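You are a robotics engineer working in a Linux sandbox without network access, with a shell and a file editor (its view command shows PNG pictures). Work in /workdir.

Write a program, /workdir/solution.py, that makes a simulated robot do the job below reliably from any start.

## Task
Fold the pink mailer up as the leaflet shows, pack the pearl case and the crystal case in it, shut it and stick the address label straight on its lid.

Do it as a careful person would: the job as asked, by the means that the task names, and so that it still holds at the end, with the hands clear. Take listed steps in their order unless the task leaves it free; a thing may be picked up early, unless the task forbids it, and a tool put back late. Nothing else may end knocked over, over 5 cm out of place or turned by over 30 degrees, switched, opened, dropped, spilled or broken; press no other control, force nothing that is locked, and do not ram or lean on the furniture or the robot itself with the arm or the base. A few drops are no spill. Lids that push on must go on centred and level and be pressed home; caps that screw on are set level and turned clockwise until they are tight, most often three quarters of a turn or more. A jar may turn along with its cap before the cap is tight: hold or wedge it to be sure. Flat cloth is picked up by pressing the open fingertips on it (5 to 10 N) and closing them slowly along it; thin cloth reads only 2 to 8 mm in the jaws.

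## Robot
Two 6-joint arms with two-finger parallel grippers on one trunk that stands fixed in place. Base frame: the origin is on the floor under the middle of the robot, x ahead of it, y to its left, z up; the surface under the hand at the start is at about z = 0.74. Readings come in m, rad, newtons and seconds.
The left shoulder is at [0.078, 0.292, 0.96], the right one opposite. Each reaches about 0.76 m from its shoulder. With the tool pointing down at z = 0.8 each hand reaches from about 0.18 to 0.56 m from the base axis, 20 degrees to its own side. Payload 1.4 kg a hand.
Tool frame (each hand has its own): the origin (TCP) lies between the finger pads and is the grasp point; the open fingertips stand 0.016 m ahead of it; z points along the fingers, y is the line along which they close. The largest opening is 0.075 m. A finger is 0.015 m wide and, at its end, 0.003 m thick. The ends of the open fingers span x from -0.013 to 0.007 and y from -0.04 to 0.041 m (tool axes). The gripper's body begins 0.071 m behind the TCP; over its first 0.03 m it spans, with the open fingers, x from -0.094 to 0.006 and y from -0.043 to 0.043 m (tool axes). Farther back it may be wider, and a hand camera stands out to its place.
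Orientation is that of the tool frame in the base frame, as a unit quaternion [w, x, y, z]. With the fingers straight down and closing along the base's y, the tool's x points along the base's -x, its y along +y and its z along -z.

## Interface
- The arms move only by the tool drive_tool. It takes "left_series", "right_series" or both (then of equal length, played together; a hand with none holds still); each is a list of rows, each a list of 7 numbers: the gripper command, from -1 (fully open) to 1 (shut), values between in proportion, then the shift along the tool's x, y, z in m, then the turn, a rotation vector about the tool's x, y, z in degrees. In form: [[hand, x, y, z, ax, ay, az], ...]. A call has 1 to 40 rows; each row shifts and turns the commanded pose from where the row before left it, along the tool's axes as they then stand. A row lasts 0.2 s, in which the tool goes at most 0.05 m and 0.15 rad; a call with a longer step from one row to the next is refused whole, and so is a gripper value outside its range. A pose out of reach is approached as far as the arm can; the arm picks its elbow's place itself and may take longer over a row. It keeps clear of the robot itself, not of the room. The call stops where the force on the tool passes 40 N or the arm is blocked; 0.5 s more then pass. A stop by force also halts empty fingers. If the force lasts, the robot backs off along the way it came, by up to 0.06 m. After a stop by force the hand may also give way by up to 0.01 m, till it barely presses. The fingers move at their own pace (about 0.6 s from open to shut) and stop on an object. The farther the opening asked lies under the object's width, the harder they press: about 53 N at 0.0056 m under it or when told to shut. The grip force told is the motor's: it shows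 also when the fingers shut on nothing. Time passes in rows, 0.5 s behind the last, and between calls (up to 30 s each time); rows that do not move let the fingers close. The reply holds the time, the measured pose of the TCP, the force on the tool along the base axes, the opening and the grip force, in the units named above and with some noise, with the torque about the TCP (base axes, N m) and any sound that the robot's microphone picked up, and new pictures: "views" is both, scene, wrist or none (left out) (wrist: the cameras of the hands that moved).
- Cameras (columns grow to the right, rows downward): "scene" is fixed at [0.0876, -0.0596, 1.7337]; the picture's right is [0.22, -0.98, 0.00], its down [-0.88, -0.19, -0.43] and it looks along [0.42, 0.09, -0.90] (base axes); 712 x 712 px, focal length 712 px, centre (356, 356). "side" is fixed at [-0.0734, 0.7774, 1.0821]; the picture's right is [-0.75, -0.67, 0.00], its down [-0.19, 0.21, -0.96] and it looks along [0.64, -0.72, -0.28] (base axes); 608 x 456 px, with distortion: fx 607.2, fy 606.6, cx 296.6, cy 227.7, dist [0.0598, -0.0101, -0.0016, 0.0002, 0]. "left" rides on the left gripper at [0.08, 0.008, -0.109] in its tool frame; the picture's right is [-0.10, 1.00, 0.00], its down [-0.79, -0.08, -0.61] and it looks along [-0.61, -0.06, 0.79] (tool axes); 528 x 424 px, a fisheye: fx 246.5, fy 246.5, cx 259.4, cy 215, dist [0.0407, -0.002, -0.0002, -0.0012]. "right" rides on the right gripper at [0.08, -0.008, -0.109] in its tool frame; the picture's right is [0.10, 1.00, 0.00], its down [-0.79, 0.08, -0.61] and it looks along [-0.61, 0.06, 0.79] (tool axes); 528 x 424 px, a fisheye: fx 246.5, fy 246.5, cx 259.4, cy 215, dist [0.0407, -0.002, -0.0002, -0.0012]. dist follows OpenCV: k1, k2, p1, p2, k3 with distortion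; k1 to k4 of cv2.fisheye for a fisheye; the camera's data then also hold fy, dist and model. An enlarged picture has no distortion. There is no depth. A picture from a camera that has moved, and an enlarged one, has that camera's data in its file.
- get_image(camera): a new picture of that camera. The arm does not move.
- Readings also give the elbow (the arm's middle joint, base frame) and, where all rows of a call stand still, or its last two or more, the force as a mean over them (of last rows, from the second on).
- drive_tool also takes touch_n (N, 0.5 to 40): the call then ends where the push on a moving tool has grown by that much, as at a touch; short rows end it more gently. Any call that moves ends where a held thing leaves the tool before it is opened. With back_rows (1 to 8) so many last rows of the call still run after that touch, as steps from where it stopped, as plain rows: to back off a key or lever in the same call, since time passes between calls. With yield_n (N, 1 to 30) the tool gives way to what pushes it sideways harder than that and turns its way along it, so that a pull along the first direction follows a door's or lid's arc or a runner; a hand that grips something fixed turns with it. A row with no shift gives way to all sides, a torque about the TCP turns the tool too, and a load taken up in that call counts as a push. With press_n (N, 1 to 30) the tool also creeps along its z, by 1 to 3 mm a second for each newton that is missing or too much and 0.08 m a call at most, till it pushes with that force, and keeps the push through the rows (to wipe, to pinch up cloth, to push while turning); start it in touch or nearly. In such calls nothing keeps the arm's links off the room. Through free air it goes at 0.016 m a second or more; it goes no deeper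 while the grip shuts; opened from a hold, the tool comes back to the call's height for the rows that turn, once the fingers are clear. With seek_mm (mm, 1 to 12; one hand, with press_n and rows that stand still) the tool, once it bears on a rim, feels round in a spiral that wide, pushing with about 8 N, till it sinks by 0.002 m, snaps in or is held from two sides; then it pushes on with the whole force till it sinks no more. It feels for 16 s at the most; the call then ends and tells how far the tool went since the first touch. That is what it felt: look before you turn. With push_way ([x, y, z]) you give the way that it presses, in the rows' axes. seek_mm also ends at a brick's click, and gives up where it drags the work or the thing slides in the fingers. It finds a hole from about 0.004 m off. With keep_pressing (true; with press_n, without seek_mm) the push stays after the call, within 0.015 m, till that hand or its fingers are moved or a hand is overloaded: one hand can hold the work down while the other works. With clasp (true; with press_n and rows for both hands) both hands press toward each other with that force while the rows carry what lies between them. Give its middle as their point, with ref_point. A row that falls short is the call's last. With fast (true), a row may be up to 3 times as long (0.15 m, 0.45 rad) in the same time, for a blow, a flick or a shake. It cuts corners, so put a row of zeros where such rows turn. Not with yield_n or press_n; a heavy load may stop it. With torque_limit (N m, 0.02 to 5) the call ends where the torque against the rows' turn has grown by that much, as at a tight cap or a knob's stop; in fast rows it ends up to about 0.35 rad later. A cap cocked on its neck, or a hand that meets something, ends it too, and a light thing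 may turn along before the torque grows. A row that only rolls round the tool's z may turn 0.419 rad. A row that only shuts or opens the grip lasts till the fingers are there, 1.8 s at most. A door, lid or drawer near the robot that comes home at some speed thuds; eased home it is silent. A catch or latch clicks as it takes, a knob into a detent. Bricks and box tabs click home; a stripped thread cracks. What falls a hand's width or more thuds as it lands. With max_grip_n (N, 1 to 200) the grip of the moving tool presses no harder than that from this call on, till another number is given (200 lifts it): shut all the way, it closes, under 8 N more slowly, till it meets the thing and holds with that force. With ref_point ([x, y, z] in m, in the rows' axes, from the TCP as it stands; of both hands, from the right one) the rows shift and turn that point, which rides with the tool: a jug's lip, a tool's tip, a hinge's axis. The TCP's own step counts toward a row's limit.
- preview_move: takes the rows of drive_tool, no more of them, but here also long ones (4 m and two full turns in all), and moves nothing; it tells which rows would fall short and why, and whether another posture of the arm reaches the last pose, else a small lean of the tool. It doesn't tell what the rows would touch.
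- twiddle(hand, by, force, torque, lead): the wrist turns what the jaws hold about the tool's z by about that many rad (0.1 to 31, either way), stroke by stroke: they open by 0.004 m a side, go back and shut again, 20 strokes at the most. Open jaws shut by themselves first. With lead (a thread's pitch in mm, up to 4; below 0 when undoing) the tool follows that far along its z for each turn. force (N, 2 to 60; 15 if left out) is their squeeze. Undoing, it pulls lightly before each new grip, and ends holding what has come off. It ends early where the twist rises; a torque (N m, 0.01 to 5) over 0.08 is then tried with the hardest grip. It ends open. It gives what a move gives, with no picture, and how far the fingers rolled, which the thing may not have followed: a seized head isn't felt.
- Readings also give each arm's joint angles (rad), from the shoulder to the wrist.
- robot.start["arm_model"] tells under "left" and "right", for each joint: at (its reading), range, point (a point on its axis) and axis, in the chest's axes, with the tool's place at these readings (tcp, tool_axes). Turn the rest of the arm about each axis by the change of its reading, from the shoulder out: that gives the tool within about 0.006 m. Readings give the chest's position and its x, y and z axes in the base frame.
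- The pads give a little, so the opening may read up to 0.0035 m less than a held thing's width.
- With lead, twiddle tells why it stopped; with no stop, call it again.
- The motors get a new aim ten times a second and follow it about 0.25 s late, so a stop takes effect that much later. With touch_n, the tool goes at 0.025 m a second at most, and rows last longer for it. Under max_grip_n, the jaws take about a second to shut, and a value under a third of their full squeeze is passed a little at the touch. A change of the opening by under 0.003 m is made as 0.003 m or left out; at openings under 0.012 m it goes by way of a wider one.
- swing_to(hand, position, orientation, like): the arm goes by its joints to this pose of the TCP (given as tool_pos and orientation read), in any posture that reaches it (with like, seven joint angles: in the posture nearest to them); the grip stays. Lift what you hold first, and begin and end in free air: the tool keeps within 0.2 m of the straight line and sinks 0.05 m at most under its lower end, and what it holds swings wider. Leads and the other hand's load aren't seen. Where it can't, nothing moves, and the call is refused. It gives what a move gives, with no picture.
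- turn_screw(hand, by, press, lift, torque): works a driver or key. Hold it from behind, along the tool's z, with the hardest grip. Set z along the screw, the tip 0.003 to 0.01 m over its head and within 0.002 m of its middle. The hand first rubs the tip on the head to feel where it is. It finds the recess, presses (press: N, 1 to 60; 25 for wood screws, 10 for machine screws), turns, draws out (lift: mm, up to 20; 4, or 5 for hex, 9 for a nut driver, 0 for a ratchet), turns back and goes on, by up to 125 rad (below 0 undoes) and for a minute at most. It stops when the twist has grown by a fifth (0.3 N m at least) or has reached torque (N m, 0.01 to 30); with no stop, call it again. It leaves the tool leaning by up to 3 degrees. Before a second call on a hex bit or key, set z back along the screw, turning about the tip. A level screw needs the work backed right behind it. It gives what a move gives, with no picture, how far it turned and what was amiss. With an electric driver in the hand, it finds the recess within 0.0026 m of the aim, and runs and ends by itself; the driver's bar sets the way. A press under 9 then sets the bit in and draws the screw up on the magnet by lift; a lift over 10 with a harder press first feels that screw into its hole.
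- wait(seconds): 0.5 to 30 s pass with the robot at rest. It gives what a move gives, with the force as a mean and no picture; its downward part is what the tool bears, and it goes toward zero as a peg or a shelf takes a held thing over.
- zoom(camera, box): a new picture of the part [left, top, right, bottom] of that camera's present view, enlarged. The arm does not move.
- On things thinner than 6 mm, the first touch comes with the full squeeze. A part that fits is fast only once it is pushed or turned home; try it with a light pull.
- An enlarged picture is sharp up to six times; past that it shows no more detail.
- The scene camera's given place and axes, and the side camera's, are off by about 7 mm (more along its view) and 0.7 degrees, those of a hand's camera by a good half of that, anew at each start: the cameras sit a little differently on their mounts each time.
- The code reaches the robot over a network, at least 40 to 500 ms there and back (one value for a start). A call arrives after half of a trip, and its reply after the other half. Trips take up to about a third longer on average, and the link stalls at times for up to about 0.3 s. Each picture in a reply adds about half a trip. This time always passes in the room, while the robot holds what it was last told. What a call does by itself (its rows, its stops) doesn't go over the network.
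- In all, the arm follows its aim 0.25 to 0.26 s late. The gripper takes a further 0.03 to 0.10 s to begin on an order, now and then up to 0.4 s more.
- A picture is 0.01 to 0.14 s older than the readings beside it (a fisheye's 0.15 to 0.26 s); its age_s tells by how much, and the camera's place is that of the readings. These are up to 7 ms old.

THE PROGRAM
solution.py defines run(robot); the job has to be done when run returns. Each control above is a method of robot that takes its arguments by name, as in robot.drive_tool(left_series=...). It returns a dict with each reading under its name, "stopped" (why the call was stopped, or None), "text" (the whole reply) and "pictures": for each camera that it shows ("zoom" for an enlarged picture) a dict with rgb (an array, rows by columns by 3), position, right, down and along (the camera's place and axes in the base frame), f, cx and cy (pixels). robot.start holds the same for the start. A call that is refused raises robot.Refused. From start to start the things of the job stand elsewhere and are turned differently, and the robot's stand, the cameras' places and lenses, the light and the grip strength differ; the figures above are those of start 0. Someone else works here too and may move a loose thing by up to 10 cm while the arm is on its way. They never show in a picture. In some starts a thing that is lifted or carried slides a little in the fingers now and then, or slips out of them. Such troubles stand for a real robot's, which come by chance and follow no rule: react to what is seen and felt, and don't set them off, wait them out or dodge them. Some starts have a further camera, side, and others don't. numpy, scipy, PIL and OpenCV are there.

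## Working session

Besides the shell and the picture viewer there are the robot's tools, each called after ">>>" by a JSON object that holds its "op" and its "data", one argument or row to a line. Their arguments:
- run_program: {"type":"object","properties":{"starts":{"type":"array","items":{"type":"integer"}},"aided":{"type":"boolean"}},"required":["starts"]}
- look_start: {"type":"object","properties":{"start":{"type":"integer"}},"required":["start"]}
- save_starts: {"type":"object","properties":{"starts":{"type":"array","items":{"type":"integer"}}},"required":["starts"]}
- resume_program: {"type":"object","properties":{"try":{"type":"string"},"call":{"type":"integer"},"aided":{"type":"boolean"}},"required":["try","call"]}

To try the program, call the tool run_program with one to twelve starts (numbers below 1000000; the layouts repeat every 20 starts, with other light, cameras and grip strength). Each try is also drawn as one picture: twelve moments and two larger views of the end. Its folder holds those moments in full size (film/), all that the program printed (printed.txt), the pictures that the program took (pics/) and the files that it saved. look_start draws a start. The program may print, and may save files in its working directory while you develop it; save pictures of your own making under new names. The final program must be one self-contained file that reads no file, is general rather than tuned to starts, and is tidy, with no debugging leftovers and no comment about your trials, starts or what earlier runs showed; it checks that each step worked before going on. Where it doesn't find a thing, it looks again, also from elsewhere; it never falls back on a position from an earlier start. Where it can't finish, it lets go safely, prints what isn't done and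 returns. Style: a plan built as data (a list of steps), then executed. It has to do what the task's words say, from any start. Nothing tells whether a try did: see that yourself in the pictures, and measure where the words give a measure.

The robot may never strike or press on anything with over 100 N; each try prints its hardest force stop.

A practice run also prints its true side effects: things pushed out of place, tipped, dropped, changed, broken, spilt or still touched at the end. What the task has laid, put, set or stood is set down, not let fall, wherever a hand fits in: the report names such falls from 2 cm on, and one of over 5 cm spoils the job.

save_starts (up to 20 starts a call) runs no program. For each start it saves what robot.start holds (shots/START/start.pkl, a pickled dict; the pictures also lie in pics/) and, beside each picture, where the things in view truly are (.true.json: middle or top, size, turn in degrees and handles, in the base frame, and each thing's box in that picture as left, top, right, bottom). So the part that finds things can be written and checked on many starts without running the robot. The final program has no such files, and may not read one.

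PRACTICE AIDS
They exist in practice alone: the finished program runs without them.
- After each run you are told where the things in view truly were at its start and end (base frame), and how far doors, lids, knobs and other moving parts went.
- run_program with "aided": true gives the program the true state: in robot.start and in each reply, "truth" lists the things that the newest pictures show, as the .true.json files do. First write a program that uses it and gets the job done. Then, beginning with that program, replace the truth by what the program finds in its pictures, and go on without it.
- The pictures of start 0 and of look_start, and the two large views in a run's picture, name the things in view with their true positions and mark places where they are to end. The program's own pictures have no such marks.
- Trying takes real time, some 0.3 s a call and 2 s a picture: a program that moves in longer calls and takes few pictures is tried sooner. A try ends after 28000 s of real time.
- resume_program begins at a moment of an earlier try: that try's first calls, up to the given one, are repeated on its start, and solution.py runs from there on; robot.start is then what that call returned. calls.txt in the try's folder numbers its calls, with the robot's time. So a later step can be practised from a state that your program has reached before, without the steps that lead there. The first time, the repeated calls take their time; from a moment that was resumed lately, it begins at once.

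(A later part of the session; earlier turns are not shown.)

```bash
cd /workdir/dev; cat m_moves.py
```

```text
# ---------------------------------------------------------------- moves, as data in a thing's own frame

Move = namedtuple('Move', 'verb hand aims options')
NONE = np.zeros(3)


def aim(point, axes, gap=0.0, finger=NONE, force=NONE, rows=1):
    """An aim given in mm. With `finger`, the point is for the fingertip on that side; `force` is what it pushes with."""
    offset = axes[:, 1] * np.sign(axes[:, 1] @ finger) * gap / 2000
    return Aim(np.asarray(point) / 1000 - offset, axes, gap / 1000, push(force, offset), rows)


def pointing(body, tilt=0.0, lean=0.0):
    """A stance in the mailer's frame; its directions are counted from the mailer's y, toward its left."""
    return stance(body + 90, tilt, lean + 90)


def approach(hand, goal, by='mailer'):
    """Through free air, round whatever is in the way; from there the hand's camera checks where this thing is."""
    return Move('approach', hand, [goal], {'by': by})


def go(hand, *aims, **options):
    """Straight from aim to aim."""
    return Move('go', hand, aims, options)


def leave(hand, *aims, **options):
    """Like go; then the hand is free and returns to its lookout."""
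    return Move('leave', hand, aims, options)


def spare(hand, *aims):
    """Aims that are not gone to, but for which there has to be room."""
    return Move('spare', hand, aims, {})


def held(hand, name, width):
    """The fingers should now have a thing of this width (mm) between them."""
    return Move('held', hand, (), {'name': name, 'width': width / 1000})


def bearing(hand):
    """The hand should now bear on something where it was aimed."""
    return Move('bearing', hand, (), {})


def keep(hand):
    """This hand's hold on the card is to outlast the step and any trouble."""
    return Move('keep', hand, (), {})


def expect(fact, otherwise):
    return Move('expect', None, (), {'fact': fact, 'otherwise': otherwise})


def hold(seconds=7):
    """A crease takes its set while it is held."""
    return Move('hold', None, (), {'seconds': seconds})


def look(**bent):
    """Find the mailer anew; the keywords tell which creases should have changed, and to what."""
    return Move('look', None, (), {'bent': {name.replace('_', ' '): angle for name, angle in bent.items()}})


def sight(**bent):
    """Find how far the mailer has turned under the hands; the keywords tell how its creases stand."""
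    return look(**bent)._replace(verb='sight')


def crease(name, along):
    """A point of a flat flap's crease, the way the flap runs from there, and its length."""
    _, start, way, outline = PANELS[name]
    out = np.array([*way, 0.0])
    point = np.array([*start, 1.6]) + np.abs(np.cross(out, UP)) * along
    return point, out, ((np.array(outline) - start) @ way).max()


def if_small(deviation, most):
    """A felt deviation, or none if it is too large to be one, as when the moves are only rehearsed."""
    return deviation * (abs(deviation) < most)


def rest_angle(held):
    """Where a crease springs back to after it was held at this angle."""
    return 0.65 * (held - 12)


# ---------------------------------------------------------------- folding the tray

def flip(job, hand, name, along, body, most):
    """Lift a flat flap: one fingertip bears on the card inside the crease, the other on the flap's edge, and the hand rolls."""
    hinge, out, length = crease(name, along)
    press, squeezed = 13, 0.03

    def axes(angle):
        return turn(np.cross(out, UP), angle) @ pointing(body)

    def heel(height, force=0, rows=1):
        return aim(hinge + out * (length + 2.5) + (height - 1.6) * UP, axes(-2), length + 9.5, out, rows=rows)._replace(push=push(-force * UP))

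    def toe(angle, force, opened=0, height=0, rows=1):
        span = inset * np.cos(np.radians(angle)) + np.sqrt(length ** 2 - (inset * np.sin(np.radians(angle))) ** 2) - angle / 30
        one = aim(spot + height * UP, axes(angle), span + opened, -out, -force * UP, rows)
        return one if opened else one._replace(gap=squeezed)

    inset, spot = 4, hinge - 7 * out
    yield spare(hand, toe(most + 2, 0, 1))
    yield approach(hand, heel(60))
    yield go(hand, heel(4), rest=2, settle=True)
    yield go(hand, heel(0, rows=2), heel(0, press), rest=1)
    yield go(hand, Aim(gap=squeezed), rest=6, max_grip_n=10)
    inset += if_small(1000 * job.rig.gap(hand) - length - inset, 18)
    spot = hinge + out * (if_small((1000 * job.fingertip(hand) - hinge) @ out - (length - inset) / 2, 9) - inset)
    yield go(hand, *[toe(a, press) for a in (-1.5, 0, *np.linspace(2, most, most // 3))], rest=1)
    yield hold(5)
    yield go(hand, toe(most / 2, 0.6 * press), swing=0.08)
    yield leave(hand, toe(most / 2, 0, 10, 3, 3), toe(most / 2, 0, 10, 60), max_grip_n=200)


def sweep(job, hand, name, along, body, lean, gap, last, pin_at, pin_axes, force):
    """Get under a lifted flap and lay it over while the other hand pins the base: with the shut fingers, or with one finger's pad."""
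    hinge, out, length = crease(name, along)
    axes, steep, thick = turn(np.cross(out, UP), -lean) @ pointing(body), (90 if gap else 101) - lean, 0.8 if gap else 2.5
    first, rest, helper = np.clip(job.angles[name], 6, 90), rest_angle(last), OTHER[hand]

    def way(angle):
        return out * np.cos(np.radians(angle)) + UP * np.sin(np.radians(angle))

    def at(angle, off=0, force=0, height=0, rows=1):
        edge, face = hinge - PIVOT * UP + length * way(angle), max(angle, steep)
        depth = np.interp(angle, [35, 70], [min(length * way(first)[2] - gap / 25, 12), 12])
        return aim(edge - depth * way(face) - (thick + off) * way(face + 90) + height * UP, axes, gap, out, force * way(face + 90), rows)

    def pin(height, force=0, rows=1):
        return aim((*pin_at, height), pin_axes, force=-force * UP, rows=rows)

    yield approach(hand, at(first, 6, 0, 50))
    yield approach(helper, pin(85))
    yield go(helper, pin(6), pin(1.6, rows=2), pin(1.6, 14), rest=1)
    yield go(hand, at(first, 6), rest=1)
    yield go(hand, at(first, 0, force, rows=3), *[at(a, 0, force) for a in (*np.arange(first + 5, last, 5), last)], rest=2)
    yield hold()
    yield go(hand, *[at(a, 2) for a in np.linspace(last, rest - 5, 7)], at(rest - 5, 8), at(rest - 5, 10, 0, 55), rest=1)
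    yield leave(helper, pin(1.6), pin(90))
    yield leave(hand)


def front_grip(hand, gap, height=0, force=0, rows=1):
    """An aim on the raised front wall, near this hand's end of it."""
    side = SIDE[hand]
    point = on_panel('front', (side * 42, -76.6 - height, PIVOT), {'front': 90})
    return aim(point, pointing(side * 90, 32, -side * 90), gap, force=-force * UP, rows=rows)


def take_front(hand):
    yield approach(hand, front_grip(hand, 32, 55))
    yield go(hand, front_grip(hand, 32), rest=1)
    yield go(hand, front_grip(hand, 0), rest=2, max_grip_n=30)
    yield go(hand, front_grip(hand, 0, force=4))


def steady_front(job):
    """Have the left hand hold the front wall, for the lid's weight tips the blank while the back wall is half up."""
    if job.kept != 'left':
        yield from take_front('left')
        yield keep('left')
        yield look()


def release_front(hand):
    yield leave(hand, Aim(push=FREE), Aim(gap=0.024, rows=3), front_grip(hand, 24, 70))


def round_corner(hand, corner, inward, angle, off=0, force=0, rise=0, rows=1):
    """An aim that leads a flap round its upright crease at `corner` with one finger, the other one behind its wall."""
    side, c, s = SIDE[hand], np.cos(np.radians(angle)), np.sin(np.radians(angle))
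    normal = -side * s * X + c * inward
    point = corner + side * (30 * c + 6) * X + (30 * s - 4 * np.clip(3 * c, 0, 1)) * inward + rise * UP - (1 + off) * normal
    gap = min(60, (point - corner) @ inward + 1.3 + np.interp(angle, [90, 135], [14, 0])) if angle > 60 else 45
    return aim(point, pointing(side * 90, 38, -side * 90), gap, inward, force * normal, rows)


def fold_front_ear(job, hand):
    def at(*how, **more):
        return round_corner(hand, np.array([SIDE[hand] * 89.4, -54, 23]), Y, *how, **more)

    yield from take_front(OTHER[hand])
    yield approach(hand, at(0, 18, rise=55))
    yield go(hand, at(0, 18), rest=1)
    yield go(hand, *[at(a, 0, np.interp(a, [0, 110, 135], [0.4, 1, 0])) for a in range(0, 136, 9)], rest=1)
    yield go(hand, at(150, rows=2), at(163, rows=2)._replace(gap=0.012), rest=2)
    yield hold()
    yield go(hand, *[at(a, 1, rows=2) for a in (150, 130, 110, 95)], at(92, 6), at(92, 6, rise=50), rest=1)
    yield from release_front(OTHER[hand])
    yield leave(hand)


def ear_grip(wall, lean, gap, force=0, height=0, out=0, rows=1):
    """An aim on the right back ear, by which the right hand turns the back wall; `out` swings the ear outward."""
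    point = on_panel('right back ear', (110.4, 78, PIVOT), {'back': wall, 'right back ear': 90 - out})
    return aim(point + height * UP, turn(UP, out) @ pointing(0, lean, 180), gap, force=-force * UP, rows=rows)


def turn_back(first, last):
    yield approach('right', ear_grip(first, -8, 26, height=50))
    yield go('right', ear_grip(first, -8, 26), rest=1, settle=True)
    yield go('right', ear_grip(first, -8, 0), rest=3, max_grip_n=200)
    yield go('right', *[ear_grip(a, a - first - 8, 0, 3) for a in np.linspace(first, last, 13)], rest=2)


def lift_back(job):
    """The first part of the back wall's way, which is more than the wrist can turn at once."""
    first = job.angles['back']
    yield from steady_front(job)
    yield from turn_back(first, 66)
    yield hold()
    yield go('right', *[ear_grip(a, a - first - 8, 0, 1) for a in np.linspace(66, 35, 5)], rest=1)
    yield leave('right', ear_grip(35, 27 - first, 20, rows=3), ear_grip(35, 27 - first, 20, height=60))


def roll_side(job, hand, steadying=lambda firmly: ()):
    """Raise a side wall, roll its inner wall over the ears and press the tabs home; `steadying` gives the other hand's moves."""
    side, slid = SIDE[hand], 0

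    def rolling(x, z, tilt, gap):
        return aim((side * x + slid, 12, z), turn(Y, side * tilt) @ pointing(0, 40, 180), gap, -side * X)

    def pressing(spin, lean, tilt, gap, x, y, z, force=0):
        return aim((side * x + slid, y, z), turn(Y, side * tilt) @ pointing(side * spin, lean, 180), gap, side * X + Y, -force * UP)

    def roll(*stations, rest=1, **options):
        return go(hand, *[rolling(*s) for s in stations], step=0.007, swing=0.07, rest=rest, **options)

    def press(*stations, rest=1):
        return go(hand, *[pressing(*s) for s in stations], step=0.005, swing=0.06, rest=rest)

    climb = [(0, 41, 0, 14, 92.8, 12, 42), (20, 41, 3, 20, 95, 15, 46), (40, 38, 8, 30, 96, 21, 51), (55, 33, 14, 40, 94.5, 27, 55),
             (70, 29, 22, 48, 93, 32, 57), (79, 28, 30, 50, 92.5, 35, 58.5, 0.5)]
    yield approach(hand, rolling(212, 70, 45, 0))
    yield roll((210, 7, 45, 0))
    yield roll((196, 8, 45, 0), (192, 22, 45, 0), (185, 36, 45, 0), (167, 60, 45, 20), (154, 70, 45, 40), (141, 76, 45, 58),
               (104, 82, 45, 72), (76, 77, 45, 70))
    yield roll((70, 69, 45, 56), (66, 62, 45, 44))
    yield roll((64, 46, 36, 38), (64, 38, 28, 34))
    yield roll((70, 30, 14, 24))
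    for outward in (0, 2, -1.5):
        yield roll((78, 24, 4, 18), (81, 14, 0, 16))
        yield roll((86, 14, 0, 6), rest=4, max_grip_n=20)
        yield hold()
        slid += if_small(1000 * job.fingertip(hand)[0] - side * (88 - outward) - slid, 11)
        yield roll((82, 16, 0, 14))
        yield press(*climb[:3])
        yield press(*climb[3:])
        # the far fingertip bears on the wall's top, the near one swings the tabs out over their slots
        yield press((84, 28, 30, 50, 87.5, 37, 59.5, 1), (84, 28, 30, 50, 87.5, 37, 59.5, 4))
        yield press((80, 27, 14, 54, 88.5, 39, 59, 4), (78, 27, 3, 58, 89, 39, 59, 4), rest=2)
        yield press((80, 27, -4, 58, 89, 39, 59, 4), (84, 27, -7, 58, 89, 39, 59, 4), rest=2)
        for force in (10, 15, 20):
            yield press((84, 27, -7, 58, 89, 39, 58, force), rest=2)
            if not latched(job, hand):
                yield from steadying(False)
            if latched(job, hand):
                yield press((84, 27, -7, 58, 89, 39, 59, 2), (77, 27, -4, 58, 88, 39, 58))
                return (yield leave(hand, pressing(74, 27, 0, 58, 85, 36, 100), step=0.005))
        yield press((84, 27, -7, 58, 89, 39, 59, 4), (80, 27, 14, 54, 88.5, 39, 59, 4))
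        yield from steadying(True)
        yield press((79, 28, 30, 50, 99, 35, 58.5), *climb[-2::-1])
    yield leave(hand, rolling(70, 50, 10, 44), rolling(70, 105, 10, 44), step=0.01)
    yield look(**{f'{hand} outer': 51, f'{hand} top': 36, f'{hand} inner': 72})
    yield expect(latched(job, hand), f'the {hand} wall has not clicked home')


def latched(job, hand):
    """Whether a side wall's two tabs have been heard to click home."""
    return job.rig.clicks >= 2 + 2 * HANDS.index(hand)


def lock_left(job):
    """Stand the back wall up and keep it there till the left side wall has caught its ear."""
    def steadying(firmly):      # held firmly, the back wall leans in, which keeps the tabs from going home
        yield go('right', ear_grip(91 if firmly else 85, lean, 0, 6 if firmly else 2, out=27), rest=2)

    if job.kept == 'right':
        lean = np.degrees(np.arccos(-job.busy['right'].axes[2, 2]))
    else:
        first = np.clip(job.angles['back'], 25, 83)
        lean = 83 - first
        yield from steady_front(job)
        yield from turn_back(first, 91)
        yield go('right', ear_grip(91, lean, 0, 6))
        yield keep('right')
        yield from release_front('left')
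    yield go('right', ear_grip(91, lean, 0, 6, out=14), ear_grip(91, lean, 0, 6, out=27), rest=1)
    yield look(back=91, right_back_ear=63)
    if not latched(job, 'left'):
        yield from roll_side(job, 'left', steadying)
    yield go('right', *[ear_grip(91, lean, 0, 3, out=a) for a in (18, 9, 0, -8)], rest=1)
    last = ear_grip(91, lean, 16, out=-8, rows=3)
    yield leave('right', last, Aim(last.tip - 0.02 * last.axes[:, 2] + 0.065 * UP))


def lock_right(job):
    def pin(height, force=0, rows=1):
        return aim((-74.7, 0, 58.1 + height), turn(Y, -62) @ pointing(-90), 40, force=-force * UP, rows=rows)

    def ears(x, height):
        return aim((x, 0, height), pointing(90, 38, -90), 44)

    yield approach('left', pin(35))
    yield go('left', pin(4), pin(-2, rows=2), pin(0, 10), rest=1)
    yield bearing('left')
    if job.angles['right outer'] < 20:      # an ear that stands out would stop the wall
        yield approach('right', ears(116, 70))
        yield go('right', ears(116, 22), ears(100, 22), ears(86, 22), rest=2)
        yield leave('right', ears(108, 22), ears(116, 70))
    yield from roll_side(job, 'right')
    yield leave('left', pin(0), pin(80))


# ---------------------------------------------------------------- folding the lid and shutting it

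def fold_wing(job, hand, tight=23):
    side, helper = SIDE[hand], OTHER[hand]
    axes = pointing(-side * 90, 38, side * 90)

    def lid(gap, back, rows=1):
        return aim(np.array([-side * 45, 53.4, 128]) - back * axes[:, 2], axes, gap, rows=rows)

    def at(*how, **more):
        return round_corner(hand, np.array([side * 82.4, 53.4, 122]), -Y, *how, **more)

    yield approach(helper, lid(36, 105))
    yield go(helper, lid(36, 0), rest=1, settle=True)
    yield go(helper, lid(0, 0), rest=2, max_grip_n=30)
    yield approach(hand, at(0, 10, rise=50))
    yield go(hand, at(0, 10), rest=1)
    yield go(hand, *[at(a, 0, np.interp(a, [0, 110, 135], [0.3, 1.5, 0])) for a in range(0, 136, 9)], rest=1)
    yield go(hand, aim((side * 40, 54.2, 122), at(0).axes, tight, Y, rows=4), rest=2)
    yield hold()
    yield leave(hand, *[at(a, 1, rows=2) for a in (135, 120, 105, 92, 82)], at(78, 6), at(78, 6, rise=45))
    yield leave(helper, lid(30, 0, 3), lid(30, 105))


def on_ridge(height, force=0, rows=1):
    """An aim for the left hand's upper fingertip on the locked left wall, where it pins the tray."""
    return aim((-88.5 - 0.7 * max(height - 5, 0), 0, 57 + height), turn(Y, -35) @ pointing(0), 12, X, -force * UP, rows)


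def pin_ridge():
    yield approach('left', on_ridge(43))
    yield go('left', on_ridge(5), rest=1, settle=True)
    yield go('left', on_ridge(-3.5, rows=3), on_ridge(-2, 5, 2), on_ridge(0, 18), rest=1)
    yield bearing('left')


def unpin_ridge():
    yield leave('left', on_ridge(0), on_ridge(63))


def fold_tuck(job):
    """Pinch the tuck flap down to its crease and turn it while the lid leans back."""
    def at(lid, tuck, gap, along=9, aside=0, rows=1):
        point = on_panel('tuck', (25 + aside, 207.3 + along, PIVOT), {'back': 89.4, 'lid': lid, 'tuck': tuck})
        return aim(point, turn(X, lid + tuck) @ pointing(90, 20, -90), gap, rows=rows)

    lid, tuck = job.angles['lid'], job.angles['tuck']
    yield from pin_ridge()
    yield approach('right', at(lid, tuck, 36, 20, 95))
    yield go('right', at(lid, tuck, 36, 20), at(lid, tuck, 36), rest=1, settle=True)
    yield go('right', at(lid, tuck, 0), rest=2, max_grip_n=40)
    yield go('right', *[at(*stage) for stage in np.linspace((lid, tuck, 0, 9), (-30, 106, 0, 5), 18)], rest=1)
    yield hold()
    yield leave('right', *[at(*stage) for stage in np.linspace((-30, 106, 0, 5), (-9, 58, 0, 5), 6)],
                at(-9, 58, 24, 5, rows=3), at(-9, 58, 24, 40, 20), at(-9, 58, 24, 45, 100))
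    yield from unpin_ridge()


def shut(job):
    """Bring the lid down with the far fingertip while the near one curls the tuck flap in behind the front wall."""
    def on(panel, along, lid, tuck=0):
        return on_panel(panel, (25, PANELS[panel][1][1] + along, 0), {'back': 91, 'lid': lid, 'tuck': tuck})

    def spanning(lid, along, near, force=NONE, rows=1):
        far = on('lid', along, lid)
        span = far - near
        load = 110 * np.radians(0.5 * lid + 10) * (lid > 0) / along * turn(X, lid) @ -Y
        axes = turn(X, np.degrees(np.arctan2(span[2], span[1]))) @ pointing(90, 10, -90)
        return aim((far + near) / 2 + UP, axes, min(np.linalg.norm(span), 75), rows=rows)._replace(
            push=push(load, span / 2000) + push(force, -span / 2000))

    def both(lid, tuck, along, out):
        return spanning(lid, along, on('tuck', out, lid, tuck), 87 * np.radians(max(tuck - 62, 0)) / out * turn(X, lid + tuck) @ -Y)

    def one(lid, along, lean=0, gap=75, rows=1):
        return spanning(lid, along, on('lid', along, lid) - gap * (turn(X, lean) @ Y), rows=rows)

    def slowly(*aims, step=0.004):
        return go('right', *aims, step=step, rest=2)

    begin, end = one(np.clip(job.angles['lid'], -15, 0) - 21, 88), one(90, 80)
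    yield from pin_ridge()
    yield approach('right', begin._replace(tip=begin.tip + (0.11, 0, 0.035)))
    yield slowly(begin._replace(tip=begin.tip + 0.035 * UP), begin, step=0.03)
    yield slowly(*[one(a, np.interp(a, [-15, 45], [80, 72]), np.interp(a, [0, 45], [0, -18])) for a in range(-15, 46, 5)], step=0.01)
    yield slowly(one(45, 72, -18, 54, 3), both(45, 62, 70, 35), step=0.006)
    yield slowly(*[both(*stage) for stage in np.linspace((45, 62, 70, 35), (47, 120, 67, 33), 11)[1:]], step=0.006)
    yield slowly(both(60, 117, 67, 31))
    yield slowly(both(66, 115, 67, 30))
    yield slowly(both(75, 112, 67, 28))
    yield slowly(one(76, 68, 25, 36), one(76, 68, 8, 36))
    yield slowly(one(77, 70, 5, 50), one(78, 76, 3, 72))
    yield slowly(one(85, 80), end)
    for force in (3, 6):
        yield slowly(end._replace(push=push(-force * UP, 0.0375 * Y)))
    yield leave('right', end._replace(push=FREE), Aim(end.tip + 0.07 * UP), step=0.01)
    yield from unpin_ridge()
```

```bash
cd /workdir/dev; cat a_core.py b_rig.py
```

```text
"""Fold the pink mailer, pack the two cases in it, shut it and label it."""
import re
from collections import namedtuple
from functools import cached_property
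from itertools import chain, permutations, product

import cv2
import numpy as np
from scipy.ndimage import distance_transform_edt, map_coordinates
from scipy.optimize import least_squares
from scipy.spatial import ConvexHull, cKDTree
from scipy.spatial.transform import Rotation

HANDS = ('left', 'right')
OTHER = {'left': 'right', 'right': 'left'}
SIGN = {'left': 1, 'right': -1}             # each hand's side along the base's y
SIDE = {'left': -1, 'right': 1}             # and along the mailer's x
TABLE = 0.74
X, Y, UP = np.eye(3)
DOWN = np.diag([-1.0, 1.0, -1.0])
TIP = np.array([0.001, 0.0, 0.016])         # middle of the fingers' ends, tool frame
OPENING = 0.075
GIVE = (0.025, 0.021, 0.059, 0.122)         # sag of shoulder, elbow and wrist joints, rad per m of the hand's overhang
SLUMP, PITCH = np.array([0.001, 0.0, -0.0022]), -0.014      # how far the shoulders lie and lean from where they are read
NEUTRAL = np.array([0.35, 0.3, 0.82])       # where the left arm's joint offsets leave its hand's place as read
SERVO = 1 / np.array([300, 300, 300, 16, 16, 10])                   # how far a joint's reading gives, rad per N m
FLEX = np.array([0.0017, 0.0017, 0.004, 0.0085, 0.0137, 0.0137])    # and how far it gives unread


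class Trouble(Exception):
    """A step that could not be done."""


# ---------------------------------------------------------------- small geometry

def rot(vector):
    return cv2.Rodrigues(np.asarray(vector, float))[0]


def rotvec(matrix):
    return Rotation.from_matrix(matrix).as_rotvec()


def turn(axis, degrees):
    return rot(np.radians(degrees) * np.asarray(axis, float))


def unit(vector):
    vector = np.asarray(vector, float)
    return vector / (np.linalg.norm(vector, axis=-1, keepdims=True) + 1e-12)


def heading(degrees):
    return np.array([np.cos(np.radians(degrees)), np.sin(np.radians(degrees)), 0.0])


def wrap(degrees, period=360.0):
    return (degrees + period / 2) % period - period / 2


def stance(body, tilt=0.0, lean=0.0):
    """Fingers down with the gripper's body toward `body`, then its back end tilted toward `lean`."""
    return turn(heading(lean + 90), tilt) @ turn(UP, body) @ DOWN


def placed(pose):
    """Origin and axes of things that lie on the table at (x, y, turn in degrees)."""
    pose = np.asarray(pose, float)
    c, s = np.cos(np.radians(pose[..., 2])), np.sin(np.radians(pose[..., 2]))
    axes = np.stack([c, -s, 0 * c, s, c, 0 * c, 0 * c, 0 * c, 0 * c + 1], -1).reshape(c.shape + (3, 3))
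    return pose * [1, 1, 0] + TABLE * UP, axes


def in_room(pose, points):
    """Points of a thing's own frame in the base frame, for one pose of it or for many."""
    origin, axes = placed(pose)
    return origin[..., None, :] + np.asarray(points, float) @ np.swapaxes(axes, -1, -2)


def orthonormal(matrix):
    u, _, v = np.linalg.svd(matrix)
    return u @ v


# ---------------------------------------------------------------- arms

class Arm:
    """Closed-form kinematics of one arm, with the joint offsets found by calibration.

    A posture is (azimuth, upper arm's slope, forearm's slope, wrist's slope, side tilt, roll).
    """

    def __init__(self, model, chest):
        used = [0, 1, 3, 4, 5, 6]
        points = np.array(model['point'])[used] + chest
        axes = unit(np.array(model['axis'])[used])
        tool = orthonormal(np.array(model['tool_axes']).T)
        tcp = np.array(model['tcp']) + chest
        self.foot = np.r_[points[0, :2], points[1, 2]]
        wrist = points[5] + axes[5] * ((points[4] - points[5]) @ axes[5])
        self.lengths = np.linalg.norm(np.diff([self.foot, *points[1:4], wrist], axis=0), axis=1)
        self.hand = tool.T @ (tcp + tool @ TIP - wrist)
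        self.home = self.posture(tcp + tool @ TIP, tool)
        across = heading(np.degrees(self.home[0]) + 90)
        pitch = -np.sign(axes[1:4] @ across)
        slopes = np.diag([np.sign(axes[0, 2]), 0, 0, 0, 0, np.sign(axes[5] @ tool[:, 2])])
        slopes[1:4, 1:4] = np.tril(np.ones((3, 3))) * pitch
        tilted = turn(axes[4], 1.0) @ tool
        slopes[4, 4] = np.sign(self.posture(wrist + tilted @ self.hand, tilted)[4] - self.home[4])
        self.to_joints = np.linalg.inv(slopes)
        self.at = np.array(model['at'])[used]
        self.range = np.array(model['range'])[used]
        self.tune(np.zeros(6), np.zeros(2))
        self.shift = np.zeros(3)            # what is left of the error at the place where the hand now works
        self.stated = self.mount = None     # the hand camera's place and axes in the tool frame: as given, as found

    def tune(self, offsets, lean):
        """Take the joints' readings to be off by so much, and the shoulder to lean so far about x and y."""
        neutral = self.posture(NEUTRAL * [1, np.sign(self.foot[1]), 1], DOWN)
        tips, axes = self.pose(neutral + np.outer([0, 1], offsets))
        read, true = tips - axes @ TIP
        self.offsets, self.lean, self.shoulder = offsets, rot([lean[0], lean[1] + PITCH, 0]), self.foot + SLUMP + read - true

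    def chain(self, posture):
        """Shoulder, elbow, wrist joint, wrist centre, fingertip, and the tool's axes."""
        g = np.asarray(posture, float)
        c, s = np.cos(g)[..., None], np.sin(g)[..., None]
        out = np.concatenate([c[..., 0, :], s[..., 0, :], 0 * c[..., 0, :]], -1)
        across = np.cross(UP, out)
        points = [self.foot + self.lengths[0] * out]
        for i in (1, 2, 3):
            along = c[..., i, :] * out + s[..., i, :] * UP
            points.append(points[-1] + self.lengths[i] * along)
        z = c[..., 4, :] * along + s[..., 4, :] * across
        x0 = s[..., 3, :] * out - c[..., 3, :] * UP
        x = c[..., 5, :] * x0 + s[..., 5, :] * np.cross(z, x0)
        axes = np.stack([x, np.cross(z, x), z], -1)
        return points + [points[-1] + axes @ self.hand], axes

    def pose(self, posture):
        points, axes = self.chain(posture)
        return points[-1], axes

    def posture(self, tip, axes):
        """The posture for a fingertip pose; NaN where the arm is too short."""
        wrist = tip - axes @ self.hand - self.foot
        out = unit(wrist * [1, 1, 0])
        z = axes[..., 2]
        slope = np.arctan2(z[..., 2], (z * out).sum(-1))
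        tilt = np.arcsin(np.clip((z * np.cross(UP, out)).sum(-1), -1, 1))
        x0 = np.sin(slope)[..., None] * out - np.cos(slope)[..., None] * UP
        roll = np.arctan2((axes[..., 0] * np.cross(z, x0)).sum(-1), (axes[..., 0] * x0).sum(-1))
        r0, upper, fore, link = self.lengths
        r = (wrist * out).sum(-1) - r0 - link * np.cos(slope)
        h = wrist[..., 2] - link * np.sin(slope)
        d = np.hypot(r, h)
        with np.errstate(invalid='ignore'):
            first = np.arctan2(h, r) + np.arccos((upper ** 2 + d ** 2 - fore ** 2) / (2 * upper * d))
            second = np.arctan2(h, r) - np.arccos((fore ** 2 + d ** 2 - upper ** 2) / (2 * fore * d))
        return np.stack([np.arctan2(out[..., 1], out[..., 0]), first, second, slope, tilt, roll], -1)

    def margin(self, posture):
        """How far (rad) the joints are from their ends and the elbow from straight; negative if out of reach."""
        joints = self.at + (posture - self.home) @ self.to_joints.T
        room = np.minimum(joints - self.range[:, 0], self.range[:, 1] - joints)
        bend = posture[..., 1] - posture[..., 2] - 0.25
        return np.nan_to_num(np.minimum(room.min(-1), bend), nan=-1.0)

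    def error(self, posture):
        """How far the true posture is from the one read: the offsets, and the sag under the hand's weight."""
        points, axes = self.chain(posture)
        centre = points[-1] + axes @ [-0.01, 0, -0.11]
        out = unit((points[0] - self.foot) * [1, 1, 0])
        pitch = np.cumsum([-give * ((centre - points[i]) * out).sum(-1) for i, give in enumerate(GIVE[:3])], 0)
        side = GIVE[3] * np.cross(centre - points[3], -UP) * np.cross(unit(points[3] - points[2]), np.cross(UP, out))
        return self.offsets + np.stack([0 * pitch[0], *pitch, side.sum(-1), 0 * pitch[0]], -1)

    def pose_at(self, posture):
        """The true fingertip pose when this posture is read."""
        tip, axes = self.pose(posture + self.error(posture))
        return self.shoulder + self.shift + (tip - self.foot) @ self.lean.T, self.lean @ axes

    def read_at(self, tip, axes):
        """The posture that is read at this true fingertip pose."""
        posture = self.posture(self.foot + (tip - self.shift - self.shoulder) @ self.lean, self.lean.T @ axes)
        return posture - self.error(posture - self.error(posture))

    def give(self, posture, push, softness):
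        """How far the posture gives when the fingertip pushes with this force and torque."""
        (tip, axes), (tips, turned) = self.pose(posture), self.pose(posture + 1e-5 * np.eye(6))
        slopes = np.c_[tips - tip, rotvec(turned @ axes.T)] / 1e-5
        to_posture = np.linalg.inv(self.to_joints)
        return to_posture @ (softness * (to_posture.T @ slopes @ push))

    def arc(self, begin, end, step=0.09):
        """Fingertip poses on the way between two poses when all joints turn evenly."""
        begin, end = self.read_at(*begin), self.read_at(*end)
        count = int(np.nan_to_num(np.abs(end - begin).max()) / step) + 1
        return self.pose_at(begin + np.linspace(0, 1, count + 1)[1:, None] * (end - begin))


# ---------------------------------------------------------------- cameras

CELL = 0.005
GRID = np.stack(np.broadcast_arrays(np.arange(-0.1, 0.95, CELL)[:, None], np.arange(-0.75, 0.75, CELL), TABLE), -1)


class View:
    """A picture with its camera's pose and lens."""

    def __init__(self, picture):
        self.rgb = picture['rgb']
        self.size = np.array(self.rgb.shape[1::-1])
        self.position = np.array(picture['position'], float)
        self.axes = orthonormal(np.array([picture['right'], picture['down'], picture['along']], float).T)
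        self.focal = np.array([picture['f'], picture.get('fy', picture['f'])], float)
        self.centre = np.array([picture['cx'], picture['cy']], float)
        self.model = picture.get('model')
        self.dist = picture.get('dist')
        self.doubt = 0.002 if self.model == 'fisheye' else 0.0005     # how far the camera may be from its place, m

    @cached_property
    def colours(self):
        return Colours(self.rgb)

    def scale(self, points):
        """Pixels per m at these points."""
        return self.focal[0] / np.linalg.norm(points.mean(0) - self.position)

    def lens(self, local):
        """Pixels of points that are given in the camera's frame."""
        if self.model == 'fisheye':
            radius = np.hypot(local[..., 0], local[..., 1])
            angle = np.arctan2(radius, local[..., 2])
            bent = angle * (1 + sum(k * angle ** (2 * i + 2) for i, k in enumerate(self.dist)))
            flat = local[..., :2] * (bent / np.maximum(radius, 1e-9))[..., None]
        else:
            flat = local[..., :2] / np.maximum(local[..., 2:], 1e-3)
            if self.model:
                k1, k2, p1, p2, k3 = self.dist
                a, b = flat[..., 0], flat[..., 1]
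                r2 = np.minimum(a * a + b * b, 1.5)
                gain = 1 + k1 * r2 + k2 * r2 ** 2 + k3 * r2 ** 3
                flat = np.stack([a * gain + 2 * p1 * a * b + p2 * (r2 + 2 * a * a),
                                 b * gain + p1 * (r2 + 2 * b * b) + 2 * p2 * a * b], -1)
        return flat * self.focal + self.centre

    def project(self, points):
        return self.lens((np.asarray(points) - self.position) @ self.axes)

    def sample(self, image, pixels):
        flat = np.clip(pixels - 0.5, -9, 9999).astype(np.float32)
        return cv2.remap(image, flat[..., 0], flat[..., 1], cv2.INTER_LINEAR, borderValue=0)

    def inside(self, pixels, border=4):
        return ((pixels > border) & (pixels < self.size - border)).all(-1)

    def from_above(self, image, height=0.0):
        """An image of this view laid on the map's grid, this high over the table."""
        return self.sample(image, self.project(GRID + height * UP))


# ---------------------------------------------------------------- moving the arms

Aim = namedtuple('Aim', 'tip axes gap push rows', defaults=(None, None, None, None, 1))
FREE = np.zeros(6)


def push(force, lever=(0, 0, 0)):
    """Force and torque at the fingertips' middle for a force that acts this far from it."""
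    return np.r_[force, np.cross(lever, force)]


def completed(aim, before):
    """The aim with all that it leaves open taken from the aim before it."""
    return Aim(*(old if new is None else new for old, new in zip(before, aim)))


class Rig:
    """Moves the fingertips through true poses, keeps track of the commands and takes the pictures."""

    def __init__(self, robot):
        self.robot = robot
        self.reading, self.clicks = {}, 0
        self.note(robot.start)
        chest = np.array([0.0, 0.0, robot.start['chest position'][2]])
        self.arms = {h: Arm(robot.start['arm_model'][h], chest) for h in HANDS}
        self.lenses = {name: View(picture) for name, picture in robot.start['pictures'].items()}
        self.fixed = {}     # a fixed camera's true place, and the turn that its given axes are off by
        self.aim, self.command, self.trim, self.adrift = {}, {}, {}, set()
        self.barred = {h: [] for h in HANDS}    # aims that the arms could not get to
        for h, arm in self.arms.items():
            view, (tip, axes) = self.lenses[h], self.read(h)
            arm.stated = arm.mount = (axes.T @ (view.position - tip), axes.T @ view.axes)
            self.restart(h, self.gap(h))

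    def note(self, reply):
        self.reading.update({k: v for k, v in reply.items() if k != 'pictures'})
        self.clicks += sum(line.count('click') for line in reply.get('text', '').splitlines() if line.startswith('heard'))
        return reply

    def call(self, control, **arguments):
        try:
            return self.note(getattr(self.robot, control)(**arguments))
        except self.robot.Refused as refusal:
            for hand in HANDS:
                self.restart(hand, self.aim[hand].gap)
            raise Trouble(f'{control} was refused: {refusal}') from None

    def restart(self, hand, gap):
        """Take the hand's present pose as its aim, as the robot does after a stop."""
        self.command[hand], self.trim[hand] = self.read(hand), np.zeros(6)
        self.aim[hand] = Aim(*self.where(hand), gap, FREE)
        self.adrift.add(hand)

    def read(self, hand):
        w, x, y, z = self.reading[hand + '_orientation']
        axes = Rotation.from_quat([x, y, z, w]).as_matrix()
        return np.array(self.reading[hand + '_tool_pos']) + axes @ TIP, axes

    def posture(self, hand):
        return self.arms[hand].posture(*self.read(hand))

    def where(self, hand):
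        return self.arms[hand].pose_at(self.posture(hand))

    def gap(self, hand):
        return self.reading[hand + '_finger_gap']

    def force(self, hand):
        return np.array(self.reading[hand + '_ft_force'])

    def sweep(self, frames, step, swing):
        """One aim a row for each hand that the frames name."""
        now = {h: self.aim[h] for h in HANDS if any(h in frame for frame in frames)}
        tracks = {h: [] for h in now}
        for frame in frames:
            goals = {h: completed(frame.get(h, Aim()), now[h]) for h in now}
            legs = {h: (goal.tip - now[h].tip, rotvec(goal.axes @ now[h].axes.T), goal.push - now[h].push)
                    for h, goal in goals.items()}
            needs = [np.linalg.norm(part) / most - 1e-6 for leg in legs.values() for part, most in zip(leg, (step, swing, 6))]
            count = int(np.ceil(max(needs + [goal.rows for goal in goals.values()])))
            for h, (shift, spin, rise) in legs.items():
                tracks[h] += [Aim(now[h].tip + shift * t, rot(spin * t) @ now[h].axes, goals[h].gap, now[h].push + rise * t)
                              for t in np.arange(1, count + 1) / count]
            now = goals
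        return tracks

    def play(self, ways, step=0.03, swing=0.11, rest=0, carrying=False, **options):
        """Lead each hand through its list of aims, all in step. Returns why they stopped early, if they did."""
        frames = [{h: way[i] for h, way in ways.items() if i < len(way)} for i in range(max(map(len, ways.values())))]
        tracks = self.sweep(frames + [{}] * rest, step, swing)
        for h, track in tracks.items():
            postures = self.arms[h].read_at(np.array([t.tip for t in track]), np.array([t.axes for t in track]))
            margins = self.arms[h].margin(postures)
            if margins.min() < min(0.004, self.arms[h].margin(self.posture(h)) - 0.01):
                self.bar(h, track[margins.argmin()])
        while any(tracks.values()):
            before = dict(self.aim)
            series = {h + '_series': self.rows(h, track[:40]) for h, track in tracks.items()}
            reply = self.call('drive_tool', **series, **options)
            stop, short = reply['stopped'], dict(re.findall(r'(left|right) hand out of reach.*?rows? (\d+)', reply['text']))
            for h in HANDS if stop else short:
                self.restart(h, self.aim[h].gap)
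            for h in short.keys() & tracks.keys():
                self.bar(h, tracks[h][int(short[h]) - 1])
            if not stop:
                tracks = {h: track[40:] for h, track in tracks.items()}
                continue
            row = re.search(r'stopped in row (\d+)', reply['text'])
            if carrying or not row or 'held thing left' not in reply['text']:
                return stop
            ahead = {h: [before[h]] + tracks.get(h, [before[h]] * max(map(len, tracks.values()))) for h in HANDS}
            tracks = self.sweep([dict(zip(HANDS, pair)) for pair in zip(*ahead.values())][int(row[1]) - 1:], 0.04, 0.12)
        return None

    def bar(self, hand, aim):
        self.barred[hand].append(aim)
        raise Trouble(f'a pose lies out of the {hand} arm\'s reach')

    def settle(self, hand):
        """Make up for what the joints' friction leaves of the last move."""
        for _ in range(3):
            if np.linalg.norm(self.where(hand)[0] - self.aim[hand].tip) > 0.0006:
                lag = self.arms[hand].read_at(*self.aim[hand][:2]) - self.posture(hand)
                self.trim[hand] = np.clip(self.trim[hand] + lag, -0.04, 0.04)
                self.play({hand: [Aim()]}, rest=2)

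    def correct(self, hand, error):
        """Take it that the hand is this far from where it was thought to be."""
        self.arms[hand].shift = self.arms[hand].shift + error
        self.aim[hand] = self.aim[hand]._replace(tip=self.aim[hand].tip + error)

    def travel(self, ways, **options):
        """Swing hands through free air along their lists of aims."""
        self.trim.update({h: np.zeros(6) for h in ways})
        stop = self.play(ways, step=0.04, swing=0.12, **options)
        if stop:
            raise Trouble(f'a hand was held up on its way: {stop}')
        for h in self.adrift & set(ways):
            self.anchor(h)

    def direct(self, hand, goal):
        """The aims that lead to a goal with all joints turning evenly."""
        return [Aim(*pose, goal.gap, FREE) for pose in zip(*self.arms[hand].arc(self.aim[hand][:2], goal[:2]))]

    def anchor(self, hand):
        """Give the hand its present command anew as an absolute pose, since a stop leaves it unknown."""
        tip, axes = self.command[hand]
        x, y, z, w = Rotation.from_matrix(axes).as_quat().tolist()
        self.call('swing_to', hand=hand, position=(tip - axes @ TIP).tolist(), orientation=[w, x, y, z],
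                  like=list(self.reading[hand + '_joint angles']))
        self.adrift.discard(hand)

    def rows(self, hand, track):
        arm, rows = self.arms[hand], []
        for aim in track:
            posture = arm.read_at(aim.tip, aim.axes)
            tip, axes = arm.pose(posture + self.trim[hand] + arm.give(posture, aim.push, SERVO + FLEX))
            old_tip, old_axes = self.command[hand]
            shift = old_axes.T @ (tip - axes @ TIP - old_tip + old_axes @ TIP)
            grip = np.clip(1 - 2 * aim.gap / OPENING, -1, 1)
            rows.append([float(v) for v in (grip, *shift, *np.degrees(rotvec(old_axes.T @ axes)))])
            self.command[hand], self.aim[hand] = (tip, axes), aim
        return rows

    def camera(self, name):
        """A camera's true place, its true axes and the axes that the robot gives for it."""
        if name in HANDS:
            arm, (tip, axes) = self.arms[name], self.where(name)
            return tip + axes @ arm.mount[0], axes @ arm.mount[1], self.read(name)[1] @ arm.stated[1]
        lens = self.lenses[name]
        position, error = self.fixed.get(name, (lens.position, np.eye(3)))
        return position, error @ lens.axes, lens.axes

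    def see(self, name, points=None, border=10):
        """A new view of a camera, put where the camera truly is; with points, enlarged round them. None if they are out of it."""
        if points is None:
            picture = self.call('get_image', camera=name)['pictures'][name]
        else:
            lens, (position, axes, _) = self.lenses[name], self.camera(name)
            pixels = lens.lens((np.reshape(points, (-1, 3)) - position) @ axes)
            low, high = np.maximum(pixels.min(0) - border, 0), np.minimum(pixels.max(0) + border, lens.size)
            if (high - low).min() < border:
                return None
            picture = self.call('zoom', camera=name, box=[int(v) for v in (*low, *high)])['pictures']['zoom']
        view, (position, axes, given) = View(picture), self.camera(name)
        view.position, view.axes = position, axes @ given.T @ view.axes
        return view
```

```bash
cd /workdir/dev; cat y_dev.py; cat t24.py t25.py
```

```text
# ================================================================ dev harness
import pickle, os, traceback, sys, base64, zlib, time
np.set_printoptions(precision=4,suppress=True,linewidth=220)
_LOG=[None]; _P=[None]; DRY=globals().get('DRY'); VERB=[1]
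def log(*a):
    if _LOG[0] is None: _LOG[0]=open('log.txt','a')
    print(f'[{_P[0].n if _P[0] else 0}]',*a,file=_LOG[0],flush=True)
def pname(n): return n.replace('pink mailer ','').replace(' wall top',' top').replace(' wall','').replace('lid wing','wing').replace(' flap','').replace('pink ','')
class Proxy:
    def __init__(s,r,n=0): s.r=r; s.n=n; s.start=r.start; s.Refused=r.Refused; s.T={}; s.seen={}; s.eat(r.start)
    def eat(s,rep):
        for t in rep.get('truth',[]): s.T[pname(t['name'])]=t; s.seen[pname(t['name'])]=s.n
    def __getattr__(s,k):
        f=getattr(s.r,k)
        def g(**kw):
            s.n+=1; rep=f(**kw); s.eat(rep)
            extra=[l for l in rep['text'].split('\n') if l and not l.startswith(('left_','right_','time','chest','left joints','right joints','stops so far'))]
            if k=='drive_tool' and (extra or rep['stopped']): log('  !!',str(extra)[:200])
            return rep
        return g
def short(n): return ''.join(w[0] for w in n.split()) if n!='tuck' else 'tk'
def tpose(n): t=_P[0].T[n]; return np.array([*t['centre'][:2],t['yaw']],float)
def tang(since): return {n:t['now'] for n,t in _P[0].T.items() if 'now' in t and _P[0].seen[n]>=since}
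def fa(A): return ' '.join(f'{short(n)}={a:.0f}' for n,a in sorted(A.items()) if abs(a)>1.5)
def both(job,tag=''):
    if 'mailer' not in job.poses: return
    o,a=placed(job.poses['mailer']); m=_P[0].T.get('mailer'); out=[]; f=lambda v,n=0:','.join(f'{x:.{n}f}' for x in v)
    for h in [h for h in job.busy if job.busy[h]]:
        p,R=job.rig.where(h); out.append(f"{h[0].upper()} {f(a.T@(p-o)*1000)} e {f(a.T@(p-job.rig.aim[h].tip)*1000)} F {f(a.T@job.rig.force(h),1)} g{job.rig.gap(h)*1000:.0f}")
    ap=apart(job.rig.arms,{h:job.rig.aim[h][:3] for h in HANDS})
    log('    .',tag,' | '.join(out),f'apart {ap*1000:.0f}' if ap<0.03 else '','|',m and f"box {f(a.T@(np.array(m['centre'])-o)*1000)} {wrap(m['yaw']-job.poses['mailer'][2]):.0f} t{m['tilt']}",fa({n:a for n,a in tang(_P[0].n-1).items() if abs(a-SHOWN.get(n,0))>1.5 and not SHOWN.update({n:a})}))
_go=Job.go; SHOWN={}
def go_(s,h,aims,**k):
    try: _go(s,h,aims,**k)
    finally: both(s,h[0])
Job.go=go_
_see=Rig.see
def see_(s,name,*a,**k):
    v=_see(s,name,*a,**k)
    if v: v.call=_P[0].n; v.name=name
    return v
Rig.see=see_
def meta(v): return {k:x for k,x in v.__dict__.items() if k in('position','axes','focal','centre','model','dist','size','call','name')}
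def record(kind,job,views,**more):
    A=tang(min([v.call for v in views]+[_P[0].n]))
    pickle.dump(dict(kind=kind,views=[meta(v) for v in views],pose=job.poses['mailer'],angles=dict(job.angles),tangles=A,truth={n:t for n,t in _P[0].T.items() if 'now' not in t},busy=list(job.busy),step=STEP[0],**more),open('looks.pkl','ab')); return A
def terr(n,p,per=360):
    n={'label':'address label'}.get(n,n)
    if n not in _P[0].T or p is None: return '?'
    e=p-tpose(n); return f'{e[0]*1000:.0f},{e[1]*1000:.0f},{wrap(e[2],per):.1f}'
def log_look(s,views,bent,pose,A,q):
    T=record('look',s,views,bent=bent); d=pose-s.poses['mailer']
    log('  look',f'{pose[0]*1000:.0f},{pose[1]*1000:.0f},{pose[2]:.0f} d{d[0]*1000:.0f},{d[1]*1000:.0f},{d[2]:.0f} e{terr("mailer",pose)} q{q:.2f}',' '.join(f"{short(n)}={A[n]:.0f}"+(f"/{T[n]:.0f}" if abs(A[n]-T.get(n,A[n]))>2.5 else '') for n in A if n in bent or abs(A[n]-T.get(n,A[n]))>4 or abs(A[n]-s.angles[n])>6))
def log_sight(s,pose,q): log('  sight',f'skew {wrap(pose[2]-s.poses["mailer"][2]):.1f} e{terr("mailer",pose)} q{q:.2f}')
def log_glance(s,h,name,view,shift,q):
    record('glance',s,[view],name=name,at=s.poses[name],tip=s.rig.aim[h].tip)
    log('  g'+h[0].upper(),','.join(f'{x:.1f}' for x in placed(s.poses[name])[1].T@shift*1000),f'q{q:.2f}')
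def log_locate(s,views,name,pose,q):
    record('locate',s,views,name=name); log('  at',name[:5],f'n{len(views)} e{terr(name,pose,360 if name=="label" else 180)} q{q:.2f}')
def log_case(s,views,name,fit):
    record('case',s,views,name=name,at=fit[0]); o,a=placed(s.poses['mailer']); p=a.T@(placed(fit[0])[0]-o)*1000
    log('  in',name[:5],f'{p[0]:.0f},{p[1]:.0f},{wrap(fit[0][2]-s.poses["mailer"][2],180):.1f} e{terr(name,fit[0],180)} q{fit[1]:.2f}')
def log_way(h,room,best):
    if room.min()<min(0.002,room[0]-0.002,room[-1]-0.002): log('  note way',h[0],f'{room.min()*1000:.0f} at {room.argmin()}/{len(room)} ends {room[0]*1000:.0f} {room[-1]*1000:.0f} b{best}')
def dump(job,i):
    r=job.rig.robot; job.rig.robot=None
    d=job.__dict__|{'pinch':job.pinch and tuple(job.pinch),'busy':{h:tuple(a) for h,a in job.busy.items()},'room':job.room and {k:(tuple(v) if k=='feeder' else (v*1000).clip(-120,120).round().astype(np.int8)) for k,v in job.room.__dict__.items()},'rig':job.rig.__dict__|{'barred':0,'arms':{h:a.__dict__ for h,a in job.rig.arms.items()},'aim':{h:tuple(a) for h,a in job.rig.aim.items()},'lenses':{k:{a:b for a,b in v.__dict__.items() if a!='colours'}|{'rgb':None} for k,v in job.rig.lenses.items()}}}
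    pickle.dump((d,i,r.n,r.T),open(f'ck_{i:02d}.pkl','wb')); job.rig.robot=r
def make(cls,d): o=cls.__new__(cls); o.__dict__.update(d); return o
def restore(d,robot):
    job=make(Job,{'skew':0}|d);  job.kept=d.get('kept','left' if d['busy'] else None); job.pinch=job.pinch and Pinch(*job.pinch); job.rig=make(Rig,d['rig']|{'barred':{h:[] for h in HANDS}}); job.rig.arms={h:make(Arm,{'shoulder':a['foot']}|a) for h,a in d['rig']['arms'].items()}; job.rig.robot=robot
    job.rig.aim={h:Aim(*a) for h,a in job.rig.aim.items()}; job.busy={h:Aim(*a) for h,a in job.busy.items()}; job.rig.lenses={k:make(View,v) for k,v in job.rig.lenses.items()}
    job.room=d['room'] and make(Room,{k:(Block(*v) if k=='feeder' else v/1000.) for k,v in d['room'].items()}); return job
STEP=[0]
def run(robot):
    first=0
    if RESUME:
        d,first,n,T=pickle.loads(zlib.decompress(base64.b64decode(RESUME))); _P[0]=robot=Proxy(robot,n); robot.seen=dict.fromkeys(T,0)|robot.seen; robot.T=T|robot.T; job=restore(d,robot)
    else:
        _P[0]=robot=Proxy(robot); job=Job(robot)
    try:
        for i,(name,fn,*args) in enumerate(PLAN):
            if i<first: continue
            if i>=STOP: break
            STEP[0]=i; log('=== step',i,name,f'cpu {time.process_time():.0f}'); ok=not attempt(job,fn,*args)
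            if not ok: log('GIVEN UP'); attempt(job,let_go); return
            dump(job,i+1)
        log('END OK')
    except Exception:
        t=traceback.format_exc().split('\n'); log('Traceback',' < '.join(l.strip()[18:].split(', ',1)[-1] for l in t[::-1] if l.startswith('  File'))[:190],t[-2])
exec(open('off.py').read())
import sys
for L in map(int,sys.argv[1:]) if sys.argv[1:] else range(20):
    job=shot(L); job.room.open[:]=1; job.room.top[:]=1; job.room.feeder=Block(feeder_pose(job.poses['label']), np.subtract(FEEDER, 0.014)); p=job.poses['label']
    out=[]
    for pinch in PINCHES:
        if pinch.hand=='right': out.append(f'{job.slack(rehearse(peel(pinch)),p[None])[0]*1000:4.0f}'+(' |' if pinch.side<0 else ''))
    print(f'{L:2d}',*out)
exec(open('off.py').read())
import sys
job=shot(4); job.room.open[:]=1; job.room.top[:]=1; job.room.feeder=Block(feeder_pose(job.poses['label']), np.subtract(FEEDER, 0.014)); p=job.poses['label']
arm=job.rig.arms['right']
def show(a):
    T=in_room(p,a.tip[None]); R=placed(p)[1]@a.axes[None]; G=np.array([a.gap]); P=arm.read_at(T,R); b=hull(T,R,G)
    d=(np.fmin(from_blocks(BEAM,b),from_blocks(BEAM[:1],hull(*arm.pose(P),G)))-BALLS)[0]; f=(from_blocks([Block(feeder_pose(p),FEEDER)],b)-BALLS)[0]
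    return f'm{arm.margin(P)[0]:5.2f} b{d.min()*1000:3.0f}@{HULL[d.argmin(),[0,2]].astype(int)} f{f[HULL[:,2]<-10].min()*1000:3.0f}'
if __name__=='__main__':
  for pinch in (Pinch('right',-1,75,8,0),Pinch('right',-1,90,4,0)):
    print(pinch)
    for m in peel(pinch):
        for a in m.aims: print('  ',(a.tip*1000).round(),show(a))
```

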